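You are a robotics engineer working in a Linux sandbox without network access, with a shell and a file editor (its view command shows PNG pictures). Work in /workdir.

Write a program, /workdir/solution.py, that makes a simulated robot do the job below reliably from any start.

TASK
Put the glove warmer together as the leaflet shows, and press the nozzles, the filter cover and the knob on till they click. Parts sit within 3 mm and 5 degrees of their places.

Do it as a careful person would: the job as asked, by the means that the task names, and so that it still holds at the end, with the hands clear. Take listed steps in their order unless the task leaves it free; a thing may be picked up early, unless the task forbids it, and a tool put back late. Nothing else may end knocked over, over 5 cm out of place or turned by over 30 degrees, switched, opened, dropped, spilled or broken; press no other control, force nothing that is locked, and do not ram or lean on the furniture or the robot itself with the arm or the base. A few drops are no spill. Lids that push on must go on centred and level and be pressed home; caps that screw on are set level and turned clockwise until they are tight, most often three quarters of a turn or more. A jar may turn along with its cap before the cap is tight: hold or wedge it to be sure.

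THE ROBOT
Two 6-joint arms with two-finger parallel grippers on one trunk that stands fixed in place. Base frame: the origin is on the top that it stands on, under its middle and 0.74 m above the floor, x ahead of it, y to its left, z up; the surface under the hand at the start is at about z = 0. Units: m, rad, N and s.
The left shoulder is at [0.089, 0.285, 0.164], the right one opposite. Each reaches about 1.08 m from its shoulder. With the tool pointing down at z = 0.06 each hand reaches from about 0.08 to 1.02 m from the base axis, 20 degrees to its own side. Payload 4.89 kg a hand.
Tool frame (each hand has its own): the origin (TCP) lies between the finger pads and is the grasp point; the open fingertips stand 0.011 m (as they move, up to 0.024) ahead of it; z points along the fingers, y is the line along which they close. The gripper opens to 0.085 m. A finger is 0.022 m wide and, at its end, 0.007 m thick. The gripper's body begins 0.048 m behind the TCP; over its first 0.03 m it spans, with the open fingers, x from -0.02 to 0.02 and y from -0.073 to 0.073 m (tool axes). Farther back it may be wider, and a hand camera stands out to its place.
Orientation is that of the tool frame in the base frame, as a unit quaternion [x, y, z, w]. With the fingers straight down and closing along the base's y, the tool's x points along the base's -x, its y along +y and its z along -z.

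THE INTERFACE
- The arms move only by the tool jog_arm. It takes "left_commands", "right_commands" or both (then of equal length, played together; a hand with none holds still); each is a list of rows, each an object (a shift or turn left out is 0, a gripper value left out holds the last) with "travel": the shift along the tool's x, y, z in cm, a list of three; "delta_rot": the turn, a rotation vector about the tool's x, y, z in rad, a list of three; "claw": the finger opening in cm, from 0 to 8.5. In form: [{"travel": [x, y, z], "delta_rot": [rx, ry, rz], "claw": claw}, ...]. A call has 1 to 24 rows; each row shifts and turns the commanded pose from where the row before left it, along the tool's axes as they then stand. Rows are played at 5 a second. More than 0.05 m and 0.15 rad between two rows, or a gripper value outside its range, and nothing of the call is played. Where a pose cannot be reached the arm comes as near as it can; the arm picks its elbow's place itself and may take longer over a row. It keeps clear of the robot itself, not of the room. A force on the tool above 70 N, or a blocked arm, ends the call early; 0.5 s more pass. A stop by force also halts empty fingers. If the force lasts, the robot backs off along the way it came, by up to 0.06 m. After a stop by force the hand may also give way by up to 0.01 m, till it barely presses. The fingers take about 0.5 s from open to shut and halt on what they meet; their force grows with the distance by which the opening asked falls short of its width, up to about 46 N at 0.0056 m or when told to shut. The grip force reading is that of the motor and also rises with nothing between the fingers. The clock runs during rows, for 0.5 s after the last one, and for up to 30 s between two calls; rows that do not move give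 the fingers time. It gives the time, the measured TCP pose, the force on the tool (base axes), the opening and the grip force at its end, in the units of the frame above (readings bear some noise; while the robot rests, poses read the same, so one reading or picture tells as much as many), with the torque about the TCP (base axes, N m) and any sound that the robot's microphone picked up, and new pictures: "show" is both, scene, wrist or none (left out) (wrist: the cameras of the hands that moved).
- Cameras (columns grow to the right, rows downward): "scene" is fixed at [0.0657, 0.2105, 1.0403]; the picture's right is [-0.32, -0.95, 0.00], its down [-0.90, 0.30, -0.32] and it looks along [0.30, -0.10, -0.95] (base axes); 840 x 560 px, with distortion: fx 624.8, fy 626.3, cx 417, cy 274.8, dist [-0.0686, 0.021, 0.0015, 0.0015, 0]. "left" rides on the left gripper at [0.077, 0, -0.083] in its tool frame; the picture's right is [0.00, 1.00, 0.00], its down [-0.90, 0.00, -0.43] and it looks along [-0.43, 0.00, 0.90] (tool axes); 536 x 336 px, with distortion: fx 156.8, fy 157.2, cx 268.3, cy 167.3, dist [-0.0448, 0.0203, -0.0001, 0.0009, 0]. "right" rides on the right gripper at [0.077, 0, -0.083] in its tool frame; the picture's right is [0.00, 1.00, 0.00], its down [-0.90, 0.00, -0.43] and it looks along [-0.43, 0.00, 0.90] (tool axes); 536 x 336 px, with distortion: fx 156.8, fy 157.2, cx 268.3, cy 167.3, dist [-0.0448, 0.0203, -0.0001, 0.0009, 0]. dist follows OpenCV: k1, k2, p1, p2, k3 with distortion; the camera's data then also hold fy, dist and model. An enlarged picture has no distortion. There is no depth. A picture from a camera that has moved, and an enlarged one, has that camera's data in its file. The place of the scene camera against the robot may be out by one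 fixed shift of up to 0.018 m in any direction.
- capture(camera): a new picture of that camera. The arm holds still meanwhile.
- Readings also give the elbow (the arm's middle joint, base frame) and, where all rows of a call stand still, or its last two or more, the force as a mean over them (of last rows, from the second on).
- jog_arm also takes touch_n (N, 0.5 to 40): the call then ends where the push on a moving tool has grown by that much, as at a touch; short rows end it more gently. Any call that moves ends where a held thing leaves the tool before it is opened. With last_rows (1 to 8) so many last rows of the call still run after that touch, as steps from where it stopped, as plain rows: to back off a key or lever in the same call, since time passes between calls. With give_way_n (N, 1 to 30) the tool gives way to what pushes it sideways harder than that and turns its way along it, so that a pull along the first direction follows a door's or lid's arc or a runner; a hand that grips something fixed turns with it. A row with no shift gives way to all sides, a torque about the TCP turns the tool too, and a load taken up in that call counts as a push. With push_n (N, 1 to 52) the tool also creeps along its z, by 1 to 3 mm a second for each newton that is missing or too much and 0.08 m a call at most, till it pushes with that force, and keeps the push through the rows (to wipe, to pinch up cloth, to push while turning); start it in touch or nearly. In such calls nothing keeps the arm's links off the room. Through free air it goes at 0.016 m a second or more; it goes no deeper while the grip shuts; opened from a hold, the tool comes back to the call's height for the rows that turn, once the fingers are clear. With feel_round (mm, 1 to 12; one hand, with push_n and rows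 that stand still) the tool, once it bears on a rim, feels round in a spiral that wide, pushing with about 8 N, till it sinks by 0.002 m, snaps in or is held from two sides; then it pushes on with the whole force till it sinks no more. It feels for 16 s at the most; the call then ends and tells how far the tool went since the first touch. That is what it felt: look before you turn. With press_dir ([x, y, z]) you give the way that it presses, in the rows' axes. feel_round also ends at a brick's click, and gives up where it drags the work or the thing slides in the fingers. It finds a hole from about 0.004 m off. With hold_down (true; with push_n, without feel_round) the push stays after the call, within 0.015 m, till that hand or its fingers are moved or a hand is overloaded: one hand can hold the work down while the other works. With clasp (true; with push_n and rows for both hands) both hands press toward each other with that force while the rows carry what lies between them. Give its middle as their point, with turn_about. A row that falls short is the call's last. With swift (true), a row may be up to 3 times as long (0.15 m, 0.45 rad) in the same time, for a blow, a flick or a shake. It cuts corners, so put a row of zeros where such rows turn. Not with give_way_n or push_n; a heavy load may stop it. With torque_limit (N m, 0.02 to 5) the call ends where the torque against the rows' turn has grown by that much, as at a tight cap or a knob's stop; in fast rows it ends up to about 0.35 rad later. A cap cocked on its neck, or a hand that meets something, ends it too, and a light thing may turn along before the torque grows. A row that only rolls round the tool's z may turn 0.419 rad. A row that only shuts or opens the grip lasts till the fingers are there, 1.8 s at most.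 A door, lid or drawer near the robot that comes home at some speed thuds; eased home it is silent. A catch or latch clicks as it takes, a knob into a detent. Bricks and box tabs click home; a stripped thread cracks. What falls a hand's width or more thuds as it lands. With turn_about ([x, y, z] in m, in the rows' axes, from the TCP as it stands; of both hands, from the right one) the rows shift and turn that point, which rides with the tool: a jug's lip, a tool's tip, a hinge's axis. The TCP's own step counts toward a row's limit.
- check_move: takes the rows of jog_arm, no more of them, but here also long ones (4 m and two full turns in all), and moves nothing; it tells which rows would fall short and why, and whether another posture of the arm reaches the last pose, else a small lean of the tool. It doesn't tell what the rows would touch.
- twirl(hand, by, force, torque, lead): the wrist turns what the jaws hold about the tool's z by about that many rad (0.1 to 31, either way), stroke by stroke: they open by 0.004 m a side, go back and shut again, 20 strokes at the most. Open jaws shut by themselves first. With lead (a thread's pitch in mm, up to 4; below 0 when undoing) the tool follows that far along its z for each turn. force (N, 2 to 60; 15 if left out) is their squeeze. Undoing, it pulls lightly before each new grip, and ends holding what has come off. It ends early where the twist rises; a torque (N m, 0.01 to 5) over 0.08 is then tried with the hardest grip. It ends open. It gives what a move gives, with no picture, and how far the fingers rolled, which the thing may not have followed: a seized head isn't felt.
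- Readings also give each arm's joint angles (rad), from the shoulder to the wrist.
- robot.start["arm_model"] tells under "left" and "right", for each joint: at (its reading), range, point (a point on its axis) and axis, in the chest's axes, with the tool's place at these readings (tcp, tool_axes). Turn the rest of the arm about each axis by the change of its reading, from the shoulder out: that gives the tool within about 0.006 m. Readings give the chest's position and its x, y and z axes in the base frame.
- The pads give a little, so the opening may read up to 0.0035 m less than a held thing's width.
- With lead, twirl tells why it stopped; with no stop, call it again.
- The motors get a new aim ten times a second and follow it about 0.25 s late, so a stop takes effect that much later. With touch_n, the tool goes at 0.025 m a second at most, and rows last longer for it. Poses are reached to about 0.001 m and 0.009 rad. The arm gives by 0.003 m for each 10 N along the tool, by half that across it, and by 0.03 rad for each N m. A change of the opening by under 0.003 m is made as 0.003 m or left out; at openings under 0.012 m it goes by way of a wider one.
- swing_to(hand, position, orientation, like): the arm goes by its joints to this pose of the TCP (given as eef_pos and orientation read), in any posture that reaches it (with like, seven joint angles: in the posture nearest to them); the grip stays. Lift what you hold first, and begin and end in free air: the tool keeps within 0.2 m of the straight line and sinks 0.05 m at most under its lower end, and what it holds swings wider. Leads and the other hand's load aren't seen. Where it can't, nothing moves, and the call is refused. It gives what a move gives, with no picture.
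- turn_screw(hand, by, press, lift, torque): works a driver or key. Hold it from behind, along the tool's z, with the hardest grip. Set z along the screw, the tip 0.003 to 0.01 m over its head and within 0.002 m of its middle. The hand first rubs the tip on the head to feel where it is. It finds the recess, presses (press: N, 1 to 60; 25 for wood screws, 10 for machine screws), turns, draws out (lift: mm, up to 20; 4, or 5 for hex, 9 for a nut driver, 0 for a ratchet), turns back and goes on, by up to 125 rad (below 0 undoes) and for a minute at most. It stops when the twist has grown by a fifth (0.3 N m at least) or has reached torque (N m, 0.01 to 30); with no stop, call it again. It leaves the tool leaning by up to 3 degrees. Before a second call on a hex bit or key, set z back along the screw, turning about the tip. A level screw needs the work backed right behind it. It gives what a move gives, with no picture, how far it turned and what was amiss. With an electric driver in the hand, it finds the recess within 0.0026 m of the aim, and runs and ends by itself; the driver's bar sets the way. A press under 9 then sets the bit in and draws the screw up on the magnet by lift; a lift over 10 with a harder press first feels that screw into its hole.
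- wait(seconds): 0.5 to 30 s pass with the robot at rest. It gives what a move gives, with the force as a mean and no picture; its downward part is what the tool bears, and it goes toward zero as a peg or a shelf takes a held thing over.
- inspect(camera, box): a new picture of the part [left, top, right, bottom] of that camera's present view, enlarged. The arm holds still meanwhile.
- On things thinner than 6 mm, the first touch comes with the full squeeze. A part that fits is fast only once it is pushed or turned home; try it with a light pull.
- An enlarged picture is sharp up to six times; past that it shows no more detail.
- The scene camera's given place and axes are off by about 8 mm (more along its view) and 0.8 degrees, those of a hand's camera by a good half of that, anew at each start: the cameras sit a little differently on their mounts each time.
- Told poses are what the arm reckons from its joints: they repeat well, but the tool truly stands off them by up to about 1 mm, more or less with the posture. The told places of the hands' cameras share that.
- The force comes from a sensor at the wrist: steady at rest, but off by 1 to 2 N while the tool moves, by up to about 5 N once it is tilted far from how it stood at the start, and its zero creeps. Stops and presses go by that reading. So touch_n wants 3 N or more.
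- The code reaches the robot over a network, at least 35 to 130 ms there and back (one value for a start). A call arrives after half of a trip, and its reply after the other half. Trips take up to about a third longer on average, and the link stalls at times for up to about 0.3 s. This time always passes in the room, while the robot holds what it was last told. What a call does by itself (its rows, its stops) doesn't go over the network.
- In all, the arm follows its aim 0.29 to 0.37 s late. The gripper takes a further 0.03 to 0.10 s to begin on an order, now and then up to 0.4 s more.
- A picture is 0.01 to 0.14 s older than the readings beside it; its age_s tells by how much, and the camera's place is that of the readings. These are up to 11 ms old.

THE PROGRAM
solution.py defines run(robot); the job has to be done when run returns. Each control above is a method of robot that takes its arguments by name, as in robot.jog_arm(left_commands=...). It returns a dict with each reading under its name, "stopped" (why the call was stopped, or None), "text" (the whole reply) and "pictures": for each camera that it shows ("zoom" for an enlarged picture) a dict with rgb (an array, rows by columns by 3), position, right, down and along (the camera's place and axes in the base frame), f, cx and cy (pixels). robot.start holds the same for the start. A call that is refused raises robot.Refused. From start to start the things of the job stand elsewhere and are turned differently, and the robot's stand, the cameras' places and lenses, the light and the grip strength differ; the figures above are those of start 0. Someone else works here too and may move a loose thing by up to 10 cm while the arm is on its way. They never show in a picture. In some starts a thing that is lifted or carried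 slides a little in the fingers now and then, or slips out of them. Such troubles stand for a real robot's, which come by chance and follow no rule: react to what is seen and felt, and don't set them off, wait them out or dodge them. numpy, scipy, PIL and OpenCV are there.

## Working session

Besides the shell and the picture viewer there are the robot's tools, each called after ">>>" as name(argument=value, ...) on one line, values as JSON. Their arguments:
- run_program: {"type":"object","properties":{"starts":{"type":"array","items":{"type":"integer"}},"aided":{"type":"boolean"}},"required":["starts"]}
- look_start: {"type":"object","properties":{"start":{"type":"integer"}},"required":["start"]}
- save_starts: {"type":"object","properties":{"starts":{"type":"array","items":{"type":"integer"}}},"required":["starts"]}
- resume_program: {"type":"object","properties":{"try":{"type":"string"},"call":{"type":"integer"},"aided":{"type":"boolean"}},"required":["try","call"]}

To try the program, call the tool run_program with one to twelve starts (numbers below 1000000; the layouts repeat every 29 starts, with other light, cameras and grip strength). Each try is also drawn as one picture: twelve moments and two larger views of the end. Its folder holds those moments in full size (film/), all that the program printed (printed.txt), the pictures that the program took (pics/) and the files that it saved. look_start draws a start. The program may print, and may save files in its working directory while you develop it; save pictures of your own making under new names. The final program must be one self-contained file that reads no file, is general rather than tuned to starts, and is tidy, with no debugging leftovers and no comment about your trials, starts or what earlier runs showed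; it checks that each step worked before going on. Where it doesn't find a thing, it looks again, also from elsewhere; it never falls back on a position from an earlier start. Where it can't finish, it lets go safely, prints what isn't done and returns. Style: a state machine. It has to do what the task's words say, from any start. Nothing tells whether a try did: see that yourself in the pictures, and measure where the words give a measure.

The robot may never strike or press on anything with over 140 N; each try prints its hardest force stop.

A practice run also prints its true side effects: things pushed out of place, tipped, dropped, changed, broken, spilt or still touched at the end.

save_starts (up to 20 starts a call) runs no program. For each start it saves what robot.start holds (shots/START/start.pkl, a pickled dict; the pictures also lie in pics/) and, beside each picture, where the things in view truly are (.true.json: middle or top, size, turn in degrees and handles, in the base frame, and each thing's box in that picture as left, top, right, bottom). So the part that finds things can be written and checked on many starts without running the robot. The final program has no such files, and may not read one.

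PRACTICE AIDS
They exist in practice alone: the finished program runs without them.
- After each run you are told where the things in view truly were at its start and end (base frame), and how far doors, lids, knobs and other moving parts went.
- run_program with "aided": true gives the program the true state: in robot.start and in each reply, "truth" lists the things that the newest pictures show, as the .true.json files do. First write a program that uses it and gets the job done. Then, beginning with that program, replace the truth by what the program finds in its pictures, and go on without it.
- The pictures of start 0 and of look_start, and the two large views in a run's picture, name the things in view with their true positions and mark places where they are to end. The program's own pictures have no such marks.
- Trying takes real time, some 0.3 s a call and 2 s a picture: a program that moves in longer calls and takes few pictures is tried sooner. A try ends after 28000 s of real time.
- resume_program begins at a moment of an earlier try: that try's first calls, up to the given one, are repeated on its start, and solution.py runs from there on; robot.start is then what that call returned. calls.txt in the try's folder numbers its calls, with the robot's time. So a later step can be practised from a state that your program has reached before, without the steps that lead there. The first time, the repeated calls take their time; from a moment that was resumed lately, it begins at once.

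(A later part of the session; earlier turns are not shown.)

```bash
cd /workdir && cat src/p5_eyes.py src/p6_choose.py
```

```text
# ---------------------------------------------------------------------------------------------
# Finding things
# ---------------------------------------------------------------------------------------------
CAMERA_SLACK = (0.005,) * 3 + (0.01,) * 3


def convincing(result, sight=0.2):
    return result.support > 0.45 and result.sight > sight


def surroundings(part, margin):
    return hull_of(part.solid()._replace(margin=margin))


def landmarks(base, spot):
    """Points round the sockets next to a spot on the base, and round the dial if that is the spot."""
    away = norm(vec(*SOCKETS) - spot)
    near = [(*socket, SOCKET_TOP) for socket, distance in zip(SOCKETS, away) if distance <= 1.35 * away.min()]
    return apply(base, np.vstack([circle(12) * 0.03 + centre for centre in near + [(*SHAFT, DECK)] * (spot == SHAFT)]))


class Eyes:
    """Takes pictures with the hand cameras and keeps the world in step with them."""

    def __init__(self, arms, world):
        self.arms, self.world = arms, world
        pictures = arms.readings["pictures"]
        self.cameras = {hand: Camera(inverse(arms.tool(hand)) @ told_frame(pictures[hand]), pictures[hand])
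                        for hand in HANDS}

    def look(self, hand, points=None):
        """A view that shows the points, or all that the camera sees."""
        self.arms.rest()
        camera = self.cameras[hand]
        box = [0, 0, *camera.lens["rgb"].shape[1::-1]] if points is None else camera.box_around(self.arms.tool(hand), points)
        picture = self.arms.robot.inspect(camera=hand, box=box)["pictures"]["zoom"]
        return View(camera, picture, self.arms.opening(hand),
                    [solid for arm in HANDS for solid in arm_solids(arm, self.arms.joints(arm))])

    def fit_base(self, views, base, spot, slack, reach, camera_slack=(0,) * 6):
        shift, twist = slack
        areas = [view.open_area(self.world.part_solids() + view.arms) for view in views]
        return fit(views, areas, BASE_SHAPE, base, base @ flat_pose(*spot), (shift, shift, 0, 0, 0, twist), reach, camera_slack)

    def area_for(self, view, part):
        """The part of a view where nothing stands in front of a part."""
        nearer = part.middle + 0.002 * unit(view.eye - part.middle)
        return view.open_area([solid for solid in self.world.solids([part]) + view.arms
                               if distance_to_solid(solid, nearer) < distance_to_solid(solid, part.middle)])

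    def fit_part(self, views, part, pivot, slack, reach, sunk=-1):
        areas = [self.area_for(view, part) for view in views]
        return fit(views, areas, SHAPES[part.kind]._replace(sunk=sunk), part.frame, pivot, slack, reach)

    def fit_resting(self, views, part, reach):
        """Fits a part that can only shift and turn on what it rests on."""
        sunk = part.step.mouth - part.step.seat if part.step else CUP_TOP if part.kind in TUBES and part.upright else -1
        twist = 0 if part.upright and part.kind is not TRAY else 0.15
        return self.fit_part(views, part, pose(part.middle), (reach, reach, 0, 0, 0, twist), reach, sunk)

    def locate(self, hand, part, reach=0.008):
        """Looks closely at a resting part; returns how far it is from where it was, or None if it isn't there."""
        result = self.fit_resting([self.look(hand, surroundings(part, reach))], part, reach)
        if not convincing(result):
            return None
        was, part.frame = part.middle, result.frame
        return norm(part.middle - was)

    def locate_held(self, hand, part):
        """Looks how a part lies between the pads, where it can only slide and tilt; False if it isn't there."""
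        view = self.look(hand, surroundings(part, 0.008))
        pivot, results = view.tool @ pose((0, 0, fingertip(2 * part.kind.radius) - 0.008)), []
        for reach, give in ((0.003, 0.001), (0.008, 0.004), (0.018, 0.01)):
            results.append(self.fit_part([view], part, pivot, (give, 0.0005, give, 0.003, 15 * give, 0.005), reach))
            if results[-1].support > 0.75:
                break
        result = max(results, key=lambda result: result.support)
        if convincing(result):
            part.frame = result.frame
        return convincing(result)

    def locate_place(self, hand, step):
        """Where the foot of the part in this hand has to go, or None if the base isn't where it was."""
        world = self.world
        if step.kind in NOZZLES:
            tube = next(part for part in world.parts if part.step and part.kind in TUBES and part.step.spot == step.spot)
            neck = tube.foot + (tube.kind.height - NECK) * tube.axis
            view = self.look(hand, neck + box_corners(*[(-0.025, 0.025)] * 3))
            result = self.fit_part([view], tube, pose(neck), (0.002, 0.002, 0, 0, 0, 0), 0.005, tube.kind.height - 0.04)
            if not convincing(result):
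                return None
            tube.frame = result.frame
            return shifted(tube.frame, (tube.kind.height - NECK) * EZ)
        view = self.look(hand, landmarks(world.base, step.spot))
        result = self.fit_base([view], world.base, step.spot, (0.002, 0.003), 0.005)
        if not convincing(result, 0.04):
            return None
        world.move_base(result.frame)
        return world.place_of(step)

    def is_gone(self, view, part):
        """Whether the view plainly shows something else where a part should be."""
        pixels = view.project(apply(part.frame, box_corners(*[np.linspace(-0.6, 0.6, 5) * part.kind.radius] * 2,
                                                            np.linspace(0.3, 0.8, 4) * part.kind.height)))[0]
        seen = view.sample(self.area_for(view, part), pixels) > 0.99
        return (seen.mean() > 0.5 and view.sample(view.mask(part.kind.colour), pixels)[seen].mean() < 0.25
                and not convincing(self.fit_resting([view], part, 0.006)))

    def base_is_gone(self, view):
        result = self.fit_base([view], self.world.base, (0, 0), (0.003, 0.01), 0.006)
        return result.sight > 0.15 and result.support < 0.3

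    def follow_base(self, views):
        """Finds a base that has been moved; False if the views don't show it."""
        base = self.find_base(views)
        if base is not None:
            self.world.move_base(base)
        return base is not None

    def find_base(self, views, camera_slack=(0,) * 6):
        table = TableMap(views, [view.open_area(view.arms) for view in views])
        for frame, _ in table.search(base_cues(), np.radians(np.arange(0, 360, 4)), 1, 0.05, 0.5):
            result = self.fit_base(views, frame, (0, 0), (0.01, 0.05), 0.012, camera_slack)
            if convincing(result):
                return result.frame
        return None

    def find_leaflet(self, views):
        areas = [view.open_area(view.arms) for view in views]
        for frame, _ in TableMap(views, areas).search(leaflet_cues(), np.radians(np.arange(-130, -49, 2)), 1, 0.05, 0.35):
            return fit(views, areas, LEAFLET_SHAPE, frame, frame, (0.01, 0.01, 0, 0, 0, 0.03), 0.012).frame
        return None

    def find_parts(self, views):
        """Adds the missing parts to the world as far as the views show them, the tall ones first."""
        world = self.world
        known = FIXTURES + world.part_solids() + world.socket_solids() + [world.leaflet_solid()]
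        table = TableMap(views, [view.open_area(known + view.arms) for view in views])
        for kind in sorted(set(world.missing()), key=lambda kind: (-kind.height, kind.name)):
            attitude = pose((0, 0, CUP_FLOOR if kind in TUBES else 0))
            headings = np.radians(np.arange(0, 180, 10)) if kind is TRAY else [0]
            places = table.search(part_cues(Part(kind, attitude)), headings, 6, 0.03, 0.2)
            parts = [Part(kind, frame @ attitude) for frame, _ in places]
            results = [self.fit_resting(views, part, 0.01) for part in parts if world.has_room(part)]
            for result in sorted(filter(convincing, results), key=lambda result: -result.support):
                part = Part(kind, result.frame)
                if kind in world.missing() and world.has_room(part):
                    world.add(part)


# ---------------------------------------------------------------------------------------------
# Choosing grips and viewpoints
# ---------------------------------------------------------------------------------------------
PARK = {hand: backward(hand, pose(place, tool_axes(np.pi)))[0][0]
        for hand, place in zip(HANDS, ((0.7, 0.42, 0.42), (0.45, -0.5, 0.35)))}
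HEADINGS = np.radians(np.arange(0, 360, 10))
LEANS = np.radians((0, 10, -10, 20, -20, 30, -30, 40, -40, 50, 60, 70))
AMPLE = 0.012  # more clearance than this makes a grip no better
JOINT_COST = 0.15  # for each radian that the joints have to go
PICK_PLAY, PUT_PLAY = 0.018, 0.010  # how much wider than the part the fingers open
# pick: the tool in the part's frame. A move without a step sets the part aside, at `place`.
Move = namedtuple("Move", "cost hand part step place pick")


def grasp_of(kind, lean):
    """The tool in a part's frame, with the part's axis running across the pads."""
    axes = tool_axes(0, lean)
    inset = min(PAD_HALF_WIDTH / max(abs(np.tan(lean)), 1e-6), 0.012)
    height = kind.reach + inset * np.cos(lean) + PAD_HALF_WIDTH * abs(np.sin(lean))
    return pose(height * EZ - (fingertip(2 * kind.radius) - inset) * axes[:, 2], axes)


def like_grasps(kind, grasp):
    """A grasp turned about the part's axis in all the ways that leave the part looking the same."""
    return np.array([flat_pose(0, 0, 0, heading) @ grasp for heading in ((0, np.pi) if kind is TRAY else HEADINGS)])


def lifted(tools, by):
    result = np.array(tools)
    result[..., 2, 3] += by
    return result


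def clear_above(tools, part):
    """The tools raised till the fingers are over the part, and over all that is low and loose."""
    fingertips = placed_balls(tools.reshape(-1, 4, 4), hand_balls(2 * part.kind.radius)[:4])[0][..., 2].min(1)
    return lifted(tools, np.squeeze(max(surroundings(part, 0.018)[:, 2].max(), 0.078) - fingertips))


def lookout(tool, step):
    """The pose, above and behind the one that seats a part, from which the camera sees the place."""
    rise = 0.03 + (step.mouth - step.seat if step else 0)
    back = (0.025 + 0.045 * max(tool[2, 0], 0)) * unit(tool[:3, 0] * (1, 1, 0))
    return shifted(tool, rise * EZ - back)


def grip_on(kind, held):
    balls = part_balls(kind)
    return Grip(2 * kind.radius, np.column_stack([apply(held, balls[:, :3]), balls[:, 3]]))


class Planner:
    def __init__(self, world):
        self.world = world
        self.shunned = {hand: [] for hand in HANDS}  # postures at which something went wrong

    def space(self, hand, without=(), floor=0.0):
        return Space(hand, self.world.solids(without), PARK[OTHER[hand]], floor)

    def stroke_costs(self, space, lows, highs, opening):
        """The postures at the lower ends of straight strokes, and how poor each stroke is (inf if blocked)."""
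        joints, free = space.room_at(lows, Grip(opening))
        for share in (1, 0.65, 0.3):
            open_ones = free > -0.002
            between = lows + share * (highs - lows)
            free[open_ones] = np.minimum(free[open_ones], space.room_at(between[open_ones], Grip(opening))[1])
        costs = np.where(free > -0.002, 100 * np.maximum(AMPLE - free, 0) + 0.1 * np.abs(joints[:, 5]), np.inf)
        for shunned in self.shunned[space.hand]:
            costs += 2 * np.exp(-(norm(joints - shunned) / 0.5) ** 2)
        return joints, costs

    def put_costs(self, space, kind, step, place, grasps):
        puts = place @ grasps
        joints, costs = self.stroke_costs(space, puts, clear_above(puts, Part(kind, place)), 2 * kind.radius + PUT_PLAY)
        lookouts = np.array([lookout(put, step) for put in puts])
        costs[space.room_at(lookouts, grip_on(kind, inverse(grasps[0])))[1] < 0.003] = np.inf
        if step and kind not in NOZZLES:
            marks = landmarks(self.world.base, step.spot)
            costs += [0.8 * (apply(inverse(tool), marks)[:, 0] < -0.005).mean() for tool in lookouts]
        return joints, costs

    def move_to(self, part, step, place, without=()):
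        """The best way to bring a part to a place, or None."""
        kind, best = part.kind, None
        spaces = [self.space(hand, [part, *without]) for hand in HANDS]
        for lean in LEANS:
            handicap = abs(lean) * (1.5 if step and step.clicks else 0.7)
            if best and best.cost < handicap + 0.4:
                break
            grasps = like_grasps(kind, grasp_of(kind, lean))
            picks = part.frame @ grasps
            for space in spaces:
                here, pick_costs = self.stroke_costs(space, picks, clear_above(picks, part), 2 * kind.radius + PICK_PLAY)
                if np.isinf(pick_costs).all():
                    continue
                there, put_costs = self.put_costs(space, kind, step, place, grasps)
                costs = handicap + pick_costs[:, None] + put_costs + JOINT_COST * np.abs(here[:, None] - there).sum(2)
                if costs.min() < (best.cost if best else np.inf):
                    best = Move(costs.min(), space.hand, part, step, place, grasps[costs.min(1).argmin()])
        return best

    def put_for(self, move, held, joints):
        """The best tool pose to bring a held part to its place, from the posture `joints`, or None."""
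        place = self.world.place_of(move.step) if move.step else move.place
        grasps = like_grasps(move.part.kind, inverse(held))
        there, costs = self.put_costs(self.space(move.hand, [move.part]), move.part.kind, move.step, place, grasps)
        costs += JOINT_COST * np.abs(there - joints).sum(1)
        return place @ grasps[costs.argmin()] if np.isfinite(costs).any() else None

    def top_press(self, part, joints):
        """The best hand and tool pose to press on a part's top with shut fingers, or None."""
        top, choices = part.foot + part.kind.height * EZ, []
        for hand in HANDS:
            for lean in np.radians((0, 15, -15)):
                tools = np.array([pose(top - fingertip(0) * axes[:, 2], axes)
                                  for axes in (tool_axes(heading, lean) for heading in HEADINGS)])
                there, costs = self.stroke_costs(self.space(hand, [part]), tools, lifted(tools, 0.04), 0)
                costs += 4 * abs(lean) + JOINT_COST * np.abs(there - joints[hand]).sum(1)
                choices.append((costs.min(), hand, tools[costs.argmin()]))
        cost, hand, tool = min(choices, key=lambda choice: choice[0])
        return (hand, tool) if np.isfinite(cost) else None

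    def free_places(self, part):
        """Empty places on the table, the nearest first."""
        spots = box_corners(np.arange(0.22, 0.56, 0.04), np.arange(-0.3, 0.56, 0.04), (0.03,))
        room = np.min([distance_to_solid(solid, spots) for solid in self.world.solids()], 0)
        spots = spots[room > part.solid().half[0] + 0.05]
        return [flat_pose(x, y) for x, y, _ in spots[np.argsort(norm(spots - part.foot))]]

    def move_aside(self, part):
        return next(filter(None, (self.move_to(part, None, place) for place in self.free_places(part)[:18:3])), None)

    def move_for(self, step):
        """The move that does a step or, where there is none, one that makes room for it."""
        place, loose = self.world.place_of(step), [part for part in self.world.parts if not part.step]
        fitting = [part for part in loose if part.kind is step.kind]
        moves = list(filter(None, (self.move_to(part, step, place) for part in fitting)))
        if moves:
            return min(moves, key=lambda move: move.cost)
        for part in fitting:
            for other in sorted(loose, key=lambda other: norm(other.middle - part.middle))[1:4]:
                move = self.move_to(part, step, place, [other]) and self.move_aside(other)
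                if move:
                    return move
        return next(filter(None, map(self.move_aside, fitting)), None)

    def viewpoint(self, hand, target, distance, heading, lean, floor):
        """A clear posture, as near as may be to the heading and lean, that has the target ahead of the camera."""
        choices = box_corners(HEADINGS, np.radians(np.arange(-20, 61, 10)), (0,))[:, :2]
        tools = [pose(target - axes @ (distance * EZ + CAMERA_IN_TOOL[:3, 3]), axes)
                 for axes in (tool_axes(*choice) for choice in choices)]
        joints, free = self.space(hand, floor=floor).room_at(tools, Grip(FULL_OPENING))
        costs = 0.5 * np.abs(wrap(choices[:, 0] - np.radians(heading))) + np.abs(choices[:, 1] - np.radians(lean))
        return joints[np.where(free > 0.015, costs, np.inf).argmin()] if free.max() > 0.015 else None
```

```bash
cd /workdir && cat src/p7_job.py; cat devrun.py; cat ed.py; cat pr.sh build.sh
```

```text
# ---------------------------------------------------------------------------------------------
# The job
# ---------------------------------------------------------------------------------------------
# Views of the table from above all that stands on it: (x, y) looked at, heading and lean in degrees.
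OVERVIEW = {"right": (((0.3, -0.24), 230, 0), ((0.3, -0.08), 260, 0), ((0.3, 0.08), 270, 0), ((0.3, 0.26), 240, 20)),
            "left": (((0.3, 0.46), 180, 30), ((0.34, 0.48), 270, 10))}
SECOND_LOOK = {"right": (((0.42, -0.3), 300, 0), ((0.2, -0.2), 160, 0), ((0.4, -0.05), 200, 10), ((0.3, 0.1), 160, 10)),
               "left": (((0.42, 0.5), 290, 0), ((0.25, 0.52), 200, 0), ((0.4, 0.28), 160, 10), ((0.24, 0.25), 180, 0))}
# Views of the base that tell how a camera is mounted: x on the base, distance, heading and lean.
MOUNTING_VIEWS = ((0, 0.27, 180, 10), (0.06, 0.17, 200, 0), (0.05, 0.19, 100, 45), (-0.03, 0.18, 20, 10), (-0.02, 0.2, 280, 40))
OVER_LEAFLET, OVER_TUBES, OVER_SMALL_PARTS = 0.28, 0.17, 0.07
TOUCH, FIRM_TOUCH, PRESS_IN_GRIP, PRESS_ON_TOP = 4, 7, 35, 60  # N
MOST_TROUBLES = 12  # for one step


class State(Enum):
    WAKE = auto()
    SURVEY = auto()
    CALIBRATE = auto()
    TAKE_STOCK = auto()
    PLAN = auto()
    SEARCH = auto()
    APPROACH = auto()
    GRASP = auto()
    CARRY = auto()
    ALIGN = auto()
    INSERT = auto()
    PRESS = auto()
    RELEASE = auto()
    VERIFY = auto()
    PRESS_TOP = auto()
    RECOVER = auto()
    FINISH = auto()
    DONE = auto()


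class Job:
    """The state machine: each state is a method that does its share and returns the next state."""

    def __init__(self, robot):
        self.refusal, self.arms, self.world = robot.Refused, Arms(robot), World()
        self.eyes, self.planner = Eyes(self.arms, self.world), Planner(self.world)
        self.overview, self.move = [], None
        self.held = None  # the frame of the part in the tool frame, while it is held
        self.goal = None  # the tool pose that seats it
        self.calibrated = self.base_lost = False
        self.troubles, self.misses = Counter(), 0

    def run(self):
        state = State.WAKE
        while state is not State.DONE:
            try:
                state = getattr(self, state.name.lower())()
            except (Trouble, self.refusal) as trouble:
                print(f"{state.name.lower()}: {trouble}")
                self.troubles[self.next_step()] += 1
                state = State.RECOVER if self.troubles[self.next_step()] < MOST_TROUBLES else State.FINISH

    # Helpers -----------------------------------------------------------------------------------
    def is_done(self, step):
        part = self.world.part_at(step)
        return part is not None and (part.clicked or not step.clicks)

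    def next_step(self):
        return next((step for step in STEPS if not self.is_done(step)), None)

    def go(self, hand, goal, grip=Grip(FULL_OPENING), floor=0.0):
        """Takes a hand to a posture by a clear way."""
        start, carried = self.arms.joints(hand), [self.move.part] if grip.load is not None else []
        if np.abs(goal - start).max() < 0.01:
            return
        space = Space(hand, self.world.solids(carried), self.arms.joints(OTHER[hand]), floor)
        way = space.route(start, goal, grip)
        if way is None:
            self.planner.shunned[hand].append(goal)
            raise NoWay("there is no clear way")
        stopped = self.arms.travel(hand, way, None if carried else grip.opening)
        if stopped or np.abs(goal - self.arms.joints(hand)).max() > 0.1:
            self.planner.shunned[hand].append(goal)
            raise Trouble(stopped or "the arm fell short")

    def reach(self, tool, grip):
        self.go(self.move.hand, backward(self.move.hand, tool)[0][0], grip)

    def park(self, hand, floor=0.0):
        self.go(hand, PARK[hand], floor=floor)

    def view_of(self, hand, target, distance, heading, lean, points, floor):
        """A list of the view from a viewpoint, empty if there is no room for it."""
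        posture = self.planner.viewpoint(hand, target, distance, heading, lean, floor)
        if posture is None:
            return []
        self.park(OTHER[hand], floor)
        try:
            self.go(hand, posture, floor=floor)
        except NoWay:
            return []
        return [self.eyes.look(hand, points)]

    def table_views(self, hand, viewpoints, distance, floor):
        return [view for (x, y), heading, lean in viewpoints for view in self.view_of(
            hand, vec(x, y, 0), distance, heading, lean, box_corners((x - 0.22, x + 0.26), (y - 0.16, y + 0.2), (0,)), floor)]

    def review(self, hand):
        """Looks round from where a hand is; returns whether anything has been moved."""
        world, view = self.world, self.eyes.look(hand)
        if self.eyes.base_is_gone(view):
            self.base_lost = not self.eyes.follow_base([view])
            return True
        gone = [part for part in world.parts if not part.step and self.eyes.is_gone(view, part)]
        world.parts = [part for part in world.parts if part not in gone]
        return bool(gone)

    def follow_part(self):
        """Checks that the held part is still between the fingers, and notes where it is now."""
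        hand, part = self.move.hand, self.move.part
        if self.arms.opening(hand) < 2 * part.kind.radius - 0.008:
            raise Trouble(f"the {part.kind.name} isn't between the fingers")
        part.frame = self.arms.tool(hand) @ self.held

    def press_down(self, hand, most, deepest):
        """Presses down, step by step, till it clicks or the force or the depth is reached."""
        arms = self.arms
        arms.clicked = False
        start, at_rest = arms.tool(hand), arms.force(hand)
        for _ in range(40):
            push, moved = arms.force(hand) - at_rest, (arms.tool(hand) - start)[:3, 3]
            if arms.clicked or push[2] > most or -moved[2] > deepest:
                break
            sideways = np.clip(0.00005 * push - 0.7 * moved, -0.001, 0.001) * (1, 1, 0)
            aim = shifted(arms.aim[hand], sideways - 0.002 * EZ)
            if arms.follow(hand, [aim] * 2):
                break
            arms.aim[hand] = aim
        return arms.clicked

    # States ------------------------------------------------------------------------------------
    def wake(self):
        for hand in HANDS:
            self.arms.line(hand, lifted(self.arms.aim[hand], max(0.42 - self.arms.aim[hand][2, 3], 0)))
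        for hand in HANDS:
            if np.abs(backward(hand, self.arms.tool(hand))[0][0] - self.arms.joints(hand))[:5].max() > 0.3:
                self.arms.swing(hand, PARK[hand])
        return State.SURVEY

    def survey(self):
        world = self.world
        viewpoints = OVERVIEW["right"] + (SECOND_LOOK["right"] if self.troubles else ())
        views = self.overview = self.table_views("right", viewpoints, 0.42, OVER_LEAFLET)
        world.base, world.leaflet = self.eyes.find_base(views, CAMERA_SLACK), self.eyes.find_leaflet(views)
        if world.base is None or world.leaflet is None:
            raise Trouble("the base or the leaflet isn't in sight")
        self.eyes.find_parts(views)
        return State.CALIBRATE

    def calibrate(self):
        world = self.world
        floor = OVER_TUBES if any(kind in TUBES for kind in world.missing()) else OVER_SMALL_PARTS
        for hand, slack in (("right", (0.005, 0.03)), ("left", (0.001, 0.003))):
            camera, views = self.eyes.cameras[hand], []
            corners = apply(world.base, box_corners((-0.14, 0.14), (-0.065, 0.065), (DECK, SOCKET_TOP)))
            for x, *viewpoint in MOUNTING_VIEWS:
                views += self.view_of(hand, apply(world.base, vec(x, 0, DECK)), *viewpoint, corners, floor)
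                result = views and self.eyes.fit_base(views[-1:], world.base, (0, 0), (0.01, 0.02), 0.014)
                if result and (result.support < 0.2 or norm((result.frame - world.base)[:3, 3]) > 0.015):
                    raise Trouble("the base has been moved")
            before = camera.correction
            result = self.eyes.fit_base(views, world.base, (0, 0), slack, 0.012, CAMERA_SLACK) if len(views) > 2 else None
            if result is None or result.support < 0.78:
                camera.correction = before
                raise Trouble("the views of the base don't agree")
            world.move_base(result.frame)
        self.calibrated = True
        return State.TAKE_STOCK

    def take_stock(self):
        views = self.overview + self.table_views("left", OVERVIEW["left"][:1], 0.38, OVER_TUBES)
        self.world.parts, self.world.cups = [], []
        self.eyes.find_parts(views)
        return State.PLAN

    def plan(self):
        step = self.next_step()
        if step is None:
            return State.FINISH
        if self.base_lost or self.world.missing():
            return State.SEARCH
        if self.world.part_at(step):
            return State.PRESS_TOP
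        self.move, self.misses = self.planner.move_for(step), 0
        if self.move is None:
            raise Trouble(f"there is no room to take the {step.kind.name}")
        return State.APPROACH

    def search(self):
        """Looks for what is lost: from where the hand is, then from more and more places."""
        def found_in(views):
            self.base_lost = self.base_lost and not self.eyes.follow_base(views)
            if not self.base_lost:
                self.eyes.find_parts(views)
            return not self.base_lost and not self.world.missing()

        if self.move and found_in([self.eyes.look(self.move.hand)]):
            return State.PLAN
        hands = sorted(HANDS, key=lambda hand: not self.move or hand != self.move.hand)
        for viewpoints in (SECOND_LOOK, OVERVIEW):
            for hand in hands:
                if found_in(self.table_views(hand, viewpoints[hand], 0.33, OVER_TUBES)):
                    return State.PLAN
        raise Trouble(f"the {'base' if self.base_lost else self.world.missing()[0].name} isn't in sight")

    def approach(self):
        hand, part = self.move.hand, self.move.part
        self.park(OTHER[hand])
        self.reach(clear_above(part.frame @ self.move.pick, part), Grip(2 * part.kind.radius + PICK_PLAY))
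        if self.review(hand):
            return State.PLAN
        planned = part.middle
        for _ in range(12):
            moved = self.eyes.locate(hand, part)
            if moved is None:
                self.world.parts.remove(part)
                raise Trouble(f"the {part.kind.name} isn't where it was")
            if moved < 0.003:
                return State.GRASP if norm(part.middle - planned) < 0.008 else State.PLAN
        raise Trouble(f"the {part.kind.name} doesn't lie still")

    def grasp(self):
        arms, hand, part = self.arms, self.move.hand, self.move.part
        tool = part.frame @ self.move.pick
        above = clear_above(tool, part)
        arms.line(hand, above, opening=2 * part.kind.radius + PICK_PLAY)
        stopped = arms.line(hand, tool, 0.005, touch_n=FIRM_TOUCH)
        if stopped and norm((arms.tool(hand) - tool)[:3, 3]) > 0.004:
            raise Trouble(f"something is in the fingers' way to the {part.kind.name}")
        arms.settle(hand, tool)
        arms.set_opening(hand, 0)
        if abs(arms.opening(hand) - 2 * part.kind.radius) > 0.005:
            raise Trouble(f"the fingers haven't taken the {part.kind.name}")
        self.held = inverse(arms.tool(hand)) @ part.frame
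        self.held[1, 3] -= apply(self.held, part.kind.reach * EZ)[1]
        if arms.line(hand, above, 0.012):
            raise Trouble(f"the {part.kind.name} didn't come along")
        return State.CARRY

    def carry(self):
        self.follow_part()
        move = self.move
        put = self.planner.put_for(move, self.held, self.arms.joints(move.hand))
        if put is None:
            raise Trouble(f"there is no room to put the {move.part.kind.name} down")
        self.reach(lookout(put, move.step), grip_on(move.part.kind, self.held))
        return State.ALIGN

    def align(self):
        _, hand, part, step, place, _ = self.move
        self.arms.rest()
        self.follow_part()
        if step:
            place = self.eyes.locate_place(hand, step)
            if place is None:
                self.misses += 1
                if self.misses > 3 or not self.eyes.follow_base([self.eyes.look(hand)]):
                    self.base_lost = True
                    raise Trouble("the base isn't where it was")
                return State.CARRY
        if not self.eyes.locate_held(hand, part):
            raise Trouble(f"the {part.kind.name} can't be made out between the fingers")
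        self.held = inverse(self.arms.tool(hand)) @ part.frame
        axes = swing_between(part.axis, EZ) @ part.frame[:3, :3]
        if part.kind is TRAY:
            axes = turn(wrap(2 * (heading_of(place[:3, 0]) - heading_of(axes[:, 0]))) / 2 * EZ) @ axes
        self.goal = pose(place[:3, 3], axes) @ inverse(self.held)
        return State.INSERT

    def insert(self):
        arms, hand, step = self.arms, self.move.hand, self.move.step
        depth, proud = (step.mouth - step.seat, step.proud) if step else (0.004, 0.006)
        arms.line(hand, lifted(self.goal, depth + 0.015), rest=0)
        arms.line(hand, lifted(self.goal, depth + 0.004), 0.006, rest=2)
        arms.settle(hand, lifted(self.goal, depth + 0.004))
        for force in (TOUCH, FIRM_TOUCH):
            arms.line(hand, lifted(self.goal, -0.004), 0.002, rest=0, touch_n=force)
            self.follow_part()
            if (arms.tool(hand) - self.goal)[2, 3] < proud:
                return State.PRESS if step and step.clicks else State.RELEASE
        arms.line(hand, lifted(arms.tool(hand), 0.02))
        self.misses += 1
        if self.misses > 3:
            raise Trouble(f"the {self.move.part.kind.name} doesn't go in")
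        return State.CARRY

    def press(self):
        hand = self.move.hand
        proud = (self.arms.tool(hand) - self.goal)[2, 3]
        self.move.part.clicked = self.press_down(hand, PRESS_IN_GRIP, max(proud, 0) + 0.003)
        self.arms.line(hand, self.arms.tool(hand), 0.003, rest=2)
        return State.RELEASE

    def release(self):
        _, hand, part, step, _, _ = self.move
        self.follow_part()
        self.arms.set_opening(hand, 2 * part.kind.radius + PUT_PLAY)
        part.frame, part.step, self.held = self.goal @ self.held, step, None
        self.arms.line(hand, clear_above(self.goal, part), 0.02)
        return State.VERIFY

    def verify(self):
        _, hand, part, step, _, _ = self.move
        if self.eyes.locate(hand, part, 0.005) is None:
            raise Trouble(f"the {part.kind.name} isn't where it was put")
        if step and norm((part.frame - self.world.place_of(step))[:2, 3]) > 0.003:
            raise Trouble(f"the {part.kind.name} is off its place")
        return State.PLAN

    def press_top(self):
        arms, part = self.arms, self.world.part_at(self.next_step())
        choice = self.planner.top_press(part, {hand: arms.joints(hand) for hand in HANDS})
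        if choice is None:
            raise Trouble(f"there is no room to press the {part.kind.name}")
        hand, tool = choice
        self.move = Move(0, hand, part, part.step, None, None)
        self.park(OTHER[hand])
        self.reach(lifted(tool, 0.04), Grip(arms.opening(hand)))
        arms.set_opening(hand, 0)
        arms.line(hand, lifted(tool, part.step.proud + 0.004), rest=2)
        arms.settle(hand, lifted(tool, part.step.proud + 0.004))
        arms.line(hand, lifted(tool, -0.004), 0.002, rest=0, touch_n=TOUCH)
        part.clicked = self.press_down(hand, PRESS_ON_TOP, (arms.tool(hand) - tool)[2, 3] + 0.005)
        arms.line(hand, lifted(tool, 0.04), 0.01, opening=None)
        if not part.clicked:
            raise Trouble(f"the {part.kind.name} hasn't clicked")
        arms.set_opening(hand, FULL_OPENING)
        return State.VERIFY

    def recover(self):
        if not self.calibrated:
            for hand in HANDS:
                self.arms.line(hand, lifted(self.arms.tool(hand), 0.03))
                self.park(hand)
            self.world.parts, self.world.cups = [], []
            return State.SURVEY
        return State.FINISH

    def finish(self):
        print("not done:", [step.kind.name for step in STEPS if not self.is_done(step)])
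        if self.next_step() is None:
            for hand in HANDS:
                self.park(hand)
        return State.DONE


def run(robot):
    Job(robot).run()
"""Development harness: logs states, fits and (if aided) errors against the truth; records replies for replay."""
import re,pickle,time,traceback,sys,importlib
import numpy as np
import main as M
from main import *
KINDS={('air filter',28):FILTER,('filter cover',20):COVER,('timer knob',20):KNOB,('drip tray',20):TRAY,('long tube',154):LONG_TUBE,('short tube',99):SHORT_TUBE,('nozzle',60):ORANGE_NOZZLE,('nozzle',48):TEAL_NOZZLE}
def r1(v,k=1000): return ' '.join(f'{x*k:.1f}' for x in np.ravel(v))
class Rec:
    def __init__(s,robot): s.r=robot; s.start=robot.start; s.Refused=robot.Refused; s.log=[('start',{},dict(robot.start))]; s.truth=robot.start.get('truth') or []; s.time=0
    def __getattr__(s,name):
        def call(**kw):
            r=getattr(s.r,name)(**kw); s.log.append((name,kw,dict(r)))
            if r.get('pictures') and r.get('truth') is not None: s.truth=r['truth']
            s.time=r.get('time',s.time)
            if r.get('heard') or r.get('stopped') and 'as much as was asked' not in r['stopped']: print('   >>',len(s.log)-1,s.time,r.get('stopped'),r.get('heard'))
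            return r
        return call
class End(BaseException): pass
class Replay:
    class Refused(Exception): pass
    def __init__(s,log): s.log=log; s.start=log[0][2]; s.i=0
    def __getattr__(s,name):
        def call(**kw):
            s.i+=1
            if s.i>=len(s.log) or s.log[s.i][0]!=name: raise End(f'replay ends at {s.i}')
            return s.log[s.i][2]
        return call
def instrument(job,rec,keep=None):
    e=job.eyes; fp,fb,lk=e.fit_part,e.fit_base,e.look
    def look(*a): v=lk(*a); v.truth=rec.truth; v.call=len(rec.log)-1; return v
    def fit_part(views,part,pivot,slack,reach,sunk=-1):
        f=fp(views,part,pivot,slack,reach,sunk); p=Part(part.kind,f.frame); v=views[-1]
        T=[t for u in views for t in u.truth if t['name'] in part.kind.name]; t=min(T,key=lambda t:norm(t['centre']-p.middle)) if T else None
        if keep is not None: keep.append((v.call,views,SHAPES[part.kind]._replace(sunk=sunk),part.frame,f))
        if len(views)==1 or .35<f.support<.6: print(f'    #{v.call} {part.kind.name} sup {f.support:.2f} sight {f.sight:.2f} moved {r1(pivot[:3,:3].T@(p.middle-part.middle))} tilt {np.degrees(np.arccos(min(1,p.axis[2]))):.1f}'+(f' | err {r1(p.middle-t["centre"])} tilt {t["tilt"]}' if t else ''))
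        return f
    def fit_base(views,base,spot,*a):
        f=fb(views,base,spot,*a); v=views[-1]; T=[t for t in v.truth if t['name']=='warmer base']; s=vec(*spot,0)
        if keep is not None: keep.append((v.call,views,BASE_SHAPE,base,f))
        print(f'    #{v.call} base({len(views)}) sup {f.support:.2f} sight {f.sight:.2f} moved {r1((apply(f.frame,s)-apply(base,s))[:2])} yaw {np.degrees(heading_of(f.frame[:3,0])):.2f}'+(f' | err {r1(f.frame[:2,3]-T[0]["centre"][:2])} yaw {T[0]["yaw"]}' if T else '')+(f' cam {r1(v.camera.correction[:3,3])} {r1(rotvec_of(v.camera.correction[:3,:3]),57.3)}' if len(views)>1 else ''))
        return f
    e.look,e.fit_part,e.fit_base=look,fit_part,fit_base
    def wrap(name):
        f=getattr(job,name)
        def g():
            n=len(rec.log); t=time.process_time(); out=f(); m=job.move; a=job.arms; x=''
            if name=='plan' and out is State.APPROACH: x=f'== {m.part.kind.name} {m.hand} cost {m.cost:.1f} lean {np.degrees(np.arcsin(m.pick[2,0])):.0f} pick {np.degrees(heading_of((m.part.frame@m.pick)[:3,0])):.0f} at {m.part.foot.round(3)} {"" if m.step else "ASIDE"}'
            if name=='grasp': x=f'gap {a.opening(m.hand)}'
            if name in('insert','press'): x=f'off {r1((a.tool(m.hand)-job.goal)[:3,3])} rot {r1(rotvec_of(a.tool(m.hand)[:3,:3]@job.goal[:3,:3].T),57.3)} F {a.force(m.hand).round(1)} -> {out.name}'
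            if x or name not in('approach','carry','align','release','verify') or time.process_time()-t>3: print(f'{name} [{n}-{len(rec.log)-1}] t={rec.time} cpu {time.process_time()-t:.1f} {x}')
            return out
        setattr(job,name,g)
    for s in State:
        if hasattr(job,s.name.lower()): wrap(s.name.lower())
    pd=job.press_down
    def press_down(hand,*a):
        n=len(rec.log); out=pd(hand,*a); R=[r for _,_,r in rec.log[n-1:]]; p0=np.array(R[0][hand+'_eef_pos'])
        k=max(range(len(R)),key=lambda i:R[i][hand+'_force'][2]); print('    peak',R[k][hand+'_force'],'at',r1(R[k][hand+'_eef_pos']-p0),'end',r1(R[-1][hand+'_eef_pos']-p0),len(R),out); return out
    job.press_down=press_down
def run(robot):
    rec=Rec(robot); job=Job(rec); instrument(job,rec)
    import contextlib
    with open('log.txt','w') as f, contextlib.redirect_stdout(f):
        try: job.run()
        except Exception: print(traceback.format_exc()[-1500:])
    pickle.dump(rec.log,open('log.pkl','wb'))
    print(''.join([l for l in open('log.txt') if re.match(r'[a-z_]+: |not done|\w*Error',l)][-6:])[-500:])
def replay(run,keep=None):
    import glob
    rec=Rec(Replay(pickle.load(open(glob.glob(f'/workdir/runs/{run}*/log.pkl')[0],'rb')))); job=Job(rec); instrument(job,rec,keep)
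    try: job.run()
    except End as e: print(e)
    return job,rec
def sub(path,a,b,cnt=1):
    path=path if '/' in path or '.' in path else __import__('glob').glob(f'/workdir/src/{path}_*.py')[0]
    s=open(path).read(); assert a in s,(path,a); open(path,'w').write(s.replace(a,b,cnt))
def between(path,a,b,new):
    path=path if '/' in path or '.' in path else __import__('glob').glob(f'/workdir/src/{path}_*.py')[0]
    s=open(path).read(); i=s.index(a); j=s.index(b,i+1) if b else len(s); open(path,'w').write(s[:i]+new+s[j:])
#!/bin/bash
for d in /workdir/runs/$1*; do echo "##### $d"; grep -v '^\s*$' $d/log.txt | if [ -n "$2" ]; then grep -E "$2"; else cat; fi; done
#!/bin/bash
cd /workdir; cat src/p[0-9]*.py > main.py
```

View /workdir/start0/pics/000_scene.png

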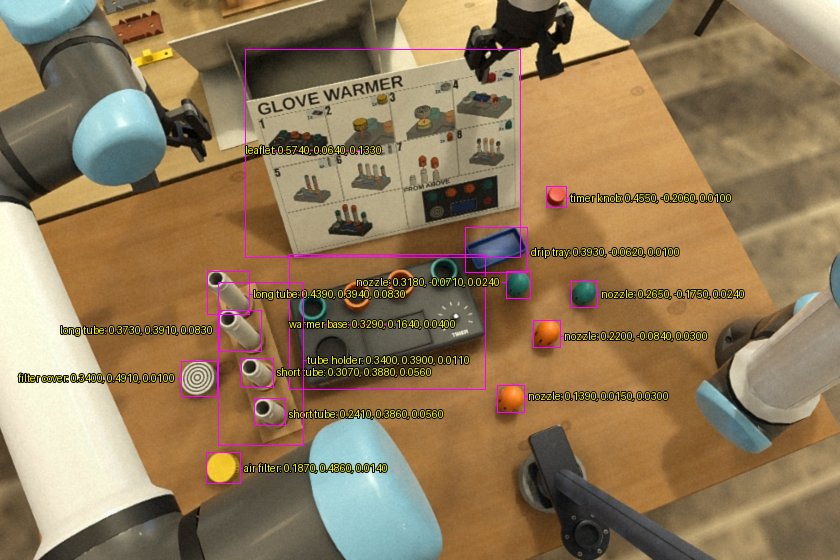

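```bash
cd /workdir && ls runs | tail -20; ./pr.sh 017_start4 | tail -75; nproc; free -g | head -2
```

```text
010_start19
010_start20
010_start4
010_start8
011_start4
012_start4
013_start0
013_start1
013_start2
013_start3
013_start5
013_start6
014_start27
014_start8
015_start17
015_start4
016_start17
016_start4
017_start17
017_start4
   >> 96 165.5 None snap
    peak [-5.7, 3.5, 15.4] at -0.3 0.2 -1.3 end -0.3 0.2 -1.3 4 True
press [94-97] t=166.9 cpu 0.0 off -0.3 0.1 0.1 rot 0.2 -0.1 -0.1 F [ 0.3 -0.2 -0.1] -> RELEASE
    #101 filter cover sup 1.00 sight 1.00 moved -0.6 0.0 0.0 tilt 0.0 | err -0.9 -1.5 0.0 tilt 0
plan [102-101] t=170.7 cpu 1.6 == timer knob right cost 1.6 lean 0 pick -130 at [ 0.482 -0.132  0.   ] 
    #105 base(1) sup 1.00 sight 0.26 moved -1.0 0.9 yaw -79.36 | err -0.8 0.2 yaw -79.0
    #107 timer knob sup 0.90 sight 1.00 moved 0.6 0.2 0.0 tilt 0.0 | err -1.3 -0.2 0.0 tilt 0
grasp [108-111] t=192.2 cpu 0.0 gap 0.0315
    #115 base(1) sup 0.99 sight 0.45 moved -0.7 0.8 yaw -79.35 | err -0.4 0.1 yaw -79.0
    #117 timer knob sup 0.91 sight 0.65 moved -1.1 0.5 0.3 tilt 0.7 | err -0.5 0.1 -0.2 tilt 0
insert [118-121] t=205.1 cpu 0.0 off 0.2 -0.1 0.9 rot 0.1 -0.2 -0.0 F [0.2 0.6 1.3] -> PRESS
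   >> 127 211.7 None snap
    peak [-0.7, -0.8, 27.5] at 0.2 -0.2 -1.3 end 0.2 -0.2 -1.3 7 True
press [122-128] t=213.6 cpu 0.0 off 0.4 -0.3 -0.4 rot 0.5 -0.3 -0.0 F [-0.1  0.9  1.1] -> RELEASE
    #132 timer knob sup 1.00 sight 1.00 moved -0.2 0.0 0.0 tilt 0.0 | err -1.0 0.3 0.0 tilt 0
plan [133-132] t=217.3 cpu 0.5 == drip tray left cost 1.3 lean 0 pick 88 at [ 0.414 -0.069  0.   ] 
    #136 base(1) sup 0.98 sight 0.26 moved 0.9 -0.8 yaw -79.46 | err 0.5 -0.7 yaw -79.0
    #138 drip tray sup 0.90 sight 1.00 moved 4.2 -0.3 0.0 tilt 0.0 | err -0.5 -1.1 0.0 tilt 0
    #140 drip tray sup 0.99 sight 1.00 moved -0.0 -0.1 0.0 tilt 0.0 | err -0.5 -1.2 0.0 tilt 0
grasp [141-145] t=241.8 cpu 0.0 gap 0.05
    #149 base(1) sup 0.70 sight 0.42 moved 0.5 -1.1 yaw -79.30 | err 0.1 -0.9 yaw -79.0
    #151 drip tray sup 1.00 sight 0.72 moved -0.6 -0.5 0.8 tilt 0.6 | err -0.6 -1.7 -0.1 tilt 0
insert [152-154] t=252.7 cpu 0.0 off -0.3 -0.0 0.0 rot 0.1 -0.1 0.1 F [0.2 0.2 0.6] -> RELEASE
    #158 drip tray sup 0.98 sight 1.00 moved -0.4 0.8 0.0 tilt 0.0 | err -0.2 -0.9 0.0 tilt 0
plan [159-158] t=256.3 cpu 0.3 == long tube left cost 0.2 lean 0 pick -170 at [0.412 0.37  0.006] 
    #161 base(1) sup 0.94 sight 0.57 moved -0.0 -0.5 yaw -79.29 | err 0.0 -1.4 yaw -79.0
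    #163 long tube sup 0.77 sight 1.00 moved 0.7 -0.3 0.0 tilt 0.0 | err -0.7 -1.0 0.0 tilt 0
grasp [164-170] t=274.5 cpu 0.0 gap 0.0309
    #174 base(1) sup 0.98 sight 0.35 moved 0.1 0.3 yaw -79.23 | err 0.2 -0.7 yaw -79.0
    #176 long tube sup 0.81 sight 0.69 moved 1.2 -0.6 -1.9 tilt 0.4 | err -1.6 0.5 2.2 tilt 0
insert [177-179] t=287.0 cpu 0.0 off 0.2 0.1 2.0 rot 0.2 0.2 -0.0 F [-0.3  0.5  0.3] -> RELEASE
    #183 long tube sup 0.83 sight 1.00 moved 1.0 0.1 0.0 tilt 0.0 | err 0.3 -1.2 0.0 tilt 0
plan [184-183] t=290.9 cpu 0.1 == long tube left cost 0.2 lean 0 pick -170 at [0.346 0.375 0.006] 
    #186 base(1) sup 0.95 sight 0.46 moved 0.2 -0.9 yaw -79.17 | err 0.4 -1.6 yaw -79.0
    #188 long tube sup 0.75 sight 1.00 moved 0.8 0.3 0.0 tilt 0.0 | err -0.4 -0.9 0.0 tilt 0
grasp [189-192] t=304.2 cpu 0.0 gap 0.0309
    #196 base(1) sup 0.99 sight 0.34 moved -0.1 -0.1 yaw -79.24 | err 0.1 -0.7 yaw -79.0
    #198 long tube sup 0.72 sight 0.69 moved 1.3 -0.7 -1.3 tilt 0.2 | err -1.8 0.8 1.2 tilt 0
    #198 long tube sup 0.47 sight 0.61 moved 3.9 -1.0 -9.4 tilt 0.6 | err -4.2 1.8 9.3 tilt 0
    #198 long tube sup 0.71 sight 0.26 moved 19.8 -4.8 -69.9 tilt 1.3 | err -19.9 6.6 69.8 tilt 0
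insert [199-201] t=316.3 cpu 0.0 off 0.2 -0.1 1.7 rot 0.2 0.1 -0.0 F [-0.7  0.   0.9] -> RELEASE
    #205 long tube sup 0.77 sight 1.00 moved 0.3 -0.6 0.0 tilt 0.0 | err -0.2 -1.3 0.0 tilt 0
plan [206-205] t=320.2 cpu 1.2 == short tube left cost 0.7 lean 10 pick -160 at [0.279 0.381 0.006] 
    #208 base(1) sup 0.93 sight 0.23 moved -0.0 -0.2 yaw -79.19 | err 0.1 -0.9 yaw -79.0
    #210 short tube sup 0.86 sight 1.00 moved 1.3 -0.6 0.0 tilt 0.0 | err -0.3 -0.8 -0.5 tilt 0
grasp [211-215] t=336.5 cpu 0.0 gap 0.0313
    #219 base(1) sup 0.92 sight 0.26 moved -0.0 -0.2 yaw -79.25 | err 0.1 -0.9 yaw -79.0
    #221 short tube sup 0.82 sight 0.72 moved 0.8 -1.0 -2.0 tilt 0.3 | err -1.2 0.0 2.1 tilt 0
insert [222-225] t=351.6 cpu 0.0 off -0.2 0.2 2.0 rot -0.1 -0.2 -0.0 F [-0.7 -0.5  0.8] -> RELEASE
    #229 short tube sup 0.84 sight 1.00 moved 0.4 0.0 0.0 tilt 0.0 | err -0.5 -1.3 -0.5 tilt 0
plan [230-229] t=355.4 cpu 0.7 == short tube left cost 1.1 lean 30 pick 180 at [0.214 0.385 0.006] 
    #232 base(1) sup 0.00 sight 0.00 moved 0.0 0.0 yaw -79.25 | err 0.1 -0.9 yaw -79.0
    #234 short tube sup 0.98 sight 1.00 moved 1.3 0.1 0.0 tilt 0.0 | err -0.1 -0.7 -0.5 tilt 0
grasp [235-238] t=370.6 cpu 0.0 gap 0.0319
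    #242 base(1) sup 0.98 sight 0.30 moved -0.4 0.3 yaw -79.20 | err -0.2 -0.7 yaw -79.0
    #244 short tube sup 0.94 sight 0.78 moved 1.4 -0.7 -1.0 tilt 0.9 | err -0.6 -1.0 1.5 tilt 0
insert [245-248] t=383.8 cpu 0.0 off -0.0 -0.0 1.8 rot -0.1 0.1 -0.0 F [-1.9 -1.1  0.7] -> RELEASE
    #252 short tube sup 0.96 sight 1.00 moved 0.7 0.3 0.0 tilt 0.0 | err -1.0 -0.7 -0.5 tilt 0
plan [253-252] t=387.7 cpu 1.8 == orange nozzle left cost 0.9 lean 0 pick 130 at [ 0.31  -0.142  0.   ] 
    #255 base(1) sup 1.00 sight 0.04 moved -0.1 -0.5 yaw -79.23 | err -0.3 -1.2 yaw -79.0
    #257 orange nozzle sup 0.88 sight 1.00 moved 1.5 -0.3 0.0 tilt 0.0 | err -0.8 -1.3 0.0 tilt 0
grasp [258-263] t=407.5 cpu 0.0 gap 0.0376
    #267 long tube sup 0.90 sight 0.96 moved 0.9 0.6 0.0 tilt 0.0 | err 0.3 -0.6 0.0 tilt 0
    #269 orange nozzle sup 0.63 sight 0.53 moved 0.9 -0.7 0.2 tilt 0.2 | err -0.3 -0.7 -0.5 tilt 0
    #269 orange nozzle sup 0.70 sight 0.51 moved 1.9 -0.7 -0.6 tilt 1.6 | err -1.3 -0.3 0.3 tilt 0
    #269 orange nozzle sup 0.70 sight 0.56 moved 9.6 -0.9 -3.4 tilt 15.6 | err -8.6 2.0 3.1 tilt 0
insert [270-272] t=419.5 cpu 0.0 off -0.3 -0.1 6.4 rot -0.1 -0.1 -0.0 F [ 0.1  0.1 -1.4] -> PRESS
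   >> 279 427.2 None snap
    peak [-1.8, 1.7, 19.4] at 0.3 0.0 -3.8 end 0.1 -0.5 -7.0 8 True
press [273-280] t=428.9 cpu 0.0 off -0.2 -0.5 -0.8 rot 0.1 0.1 -0.0 F [ 0.3 -0.2  0.2] -> RELEASE
    #284 orange nozzle sup 0.73 sight 1.00 moved 1.8 -0.9 0.0 tilt 0.0 | err 1.1 -1.5 -1.0 tilt 3
verify: the orange nozzle is off its place
recover [285-284] t=433.1 cpu 0.0 
not done: ['orange nozzle', 'teal nozzle', 'teal nozzle']
finish [285-284] t=433.1 cpu 0.0 
2
               total        used        free      shared  buff/cache   available
Mem:               3           0           3           0           0           3
```

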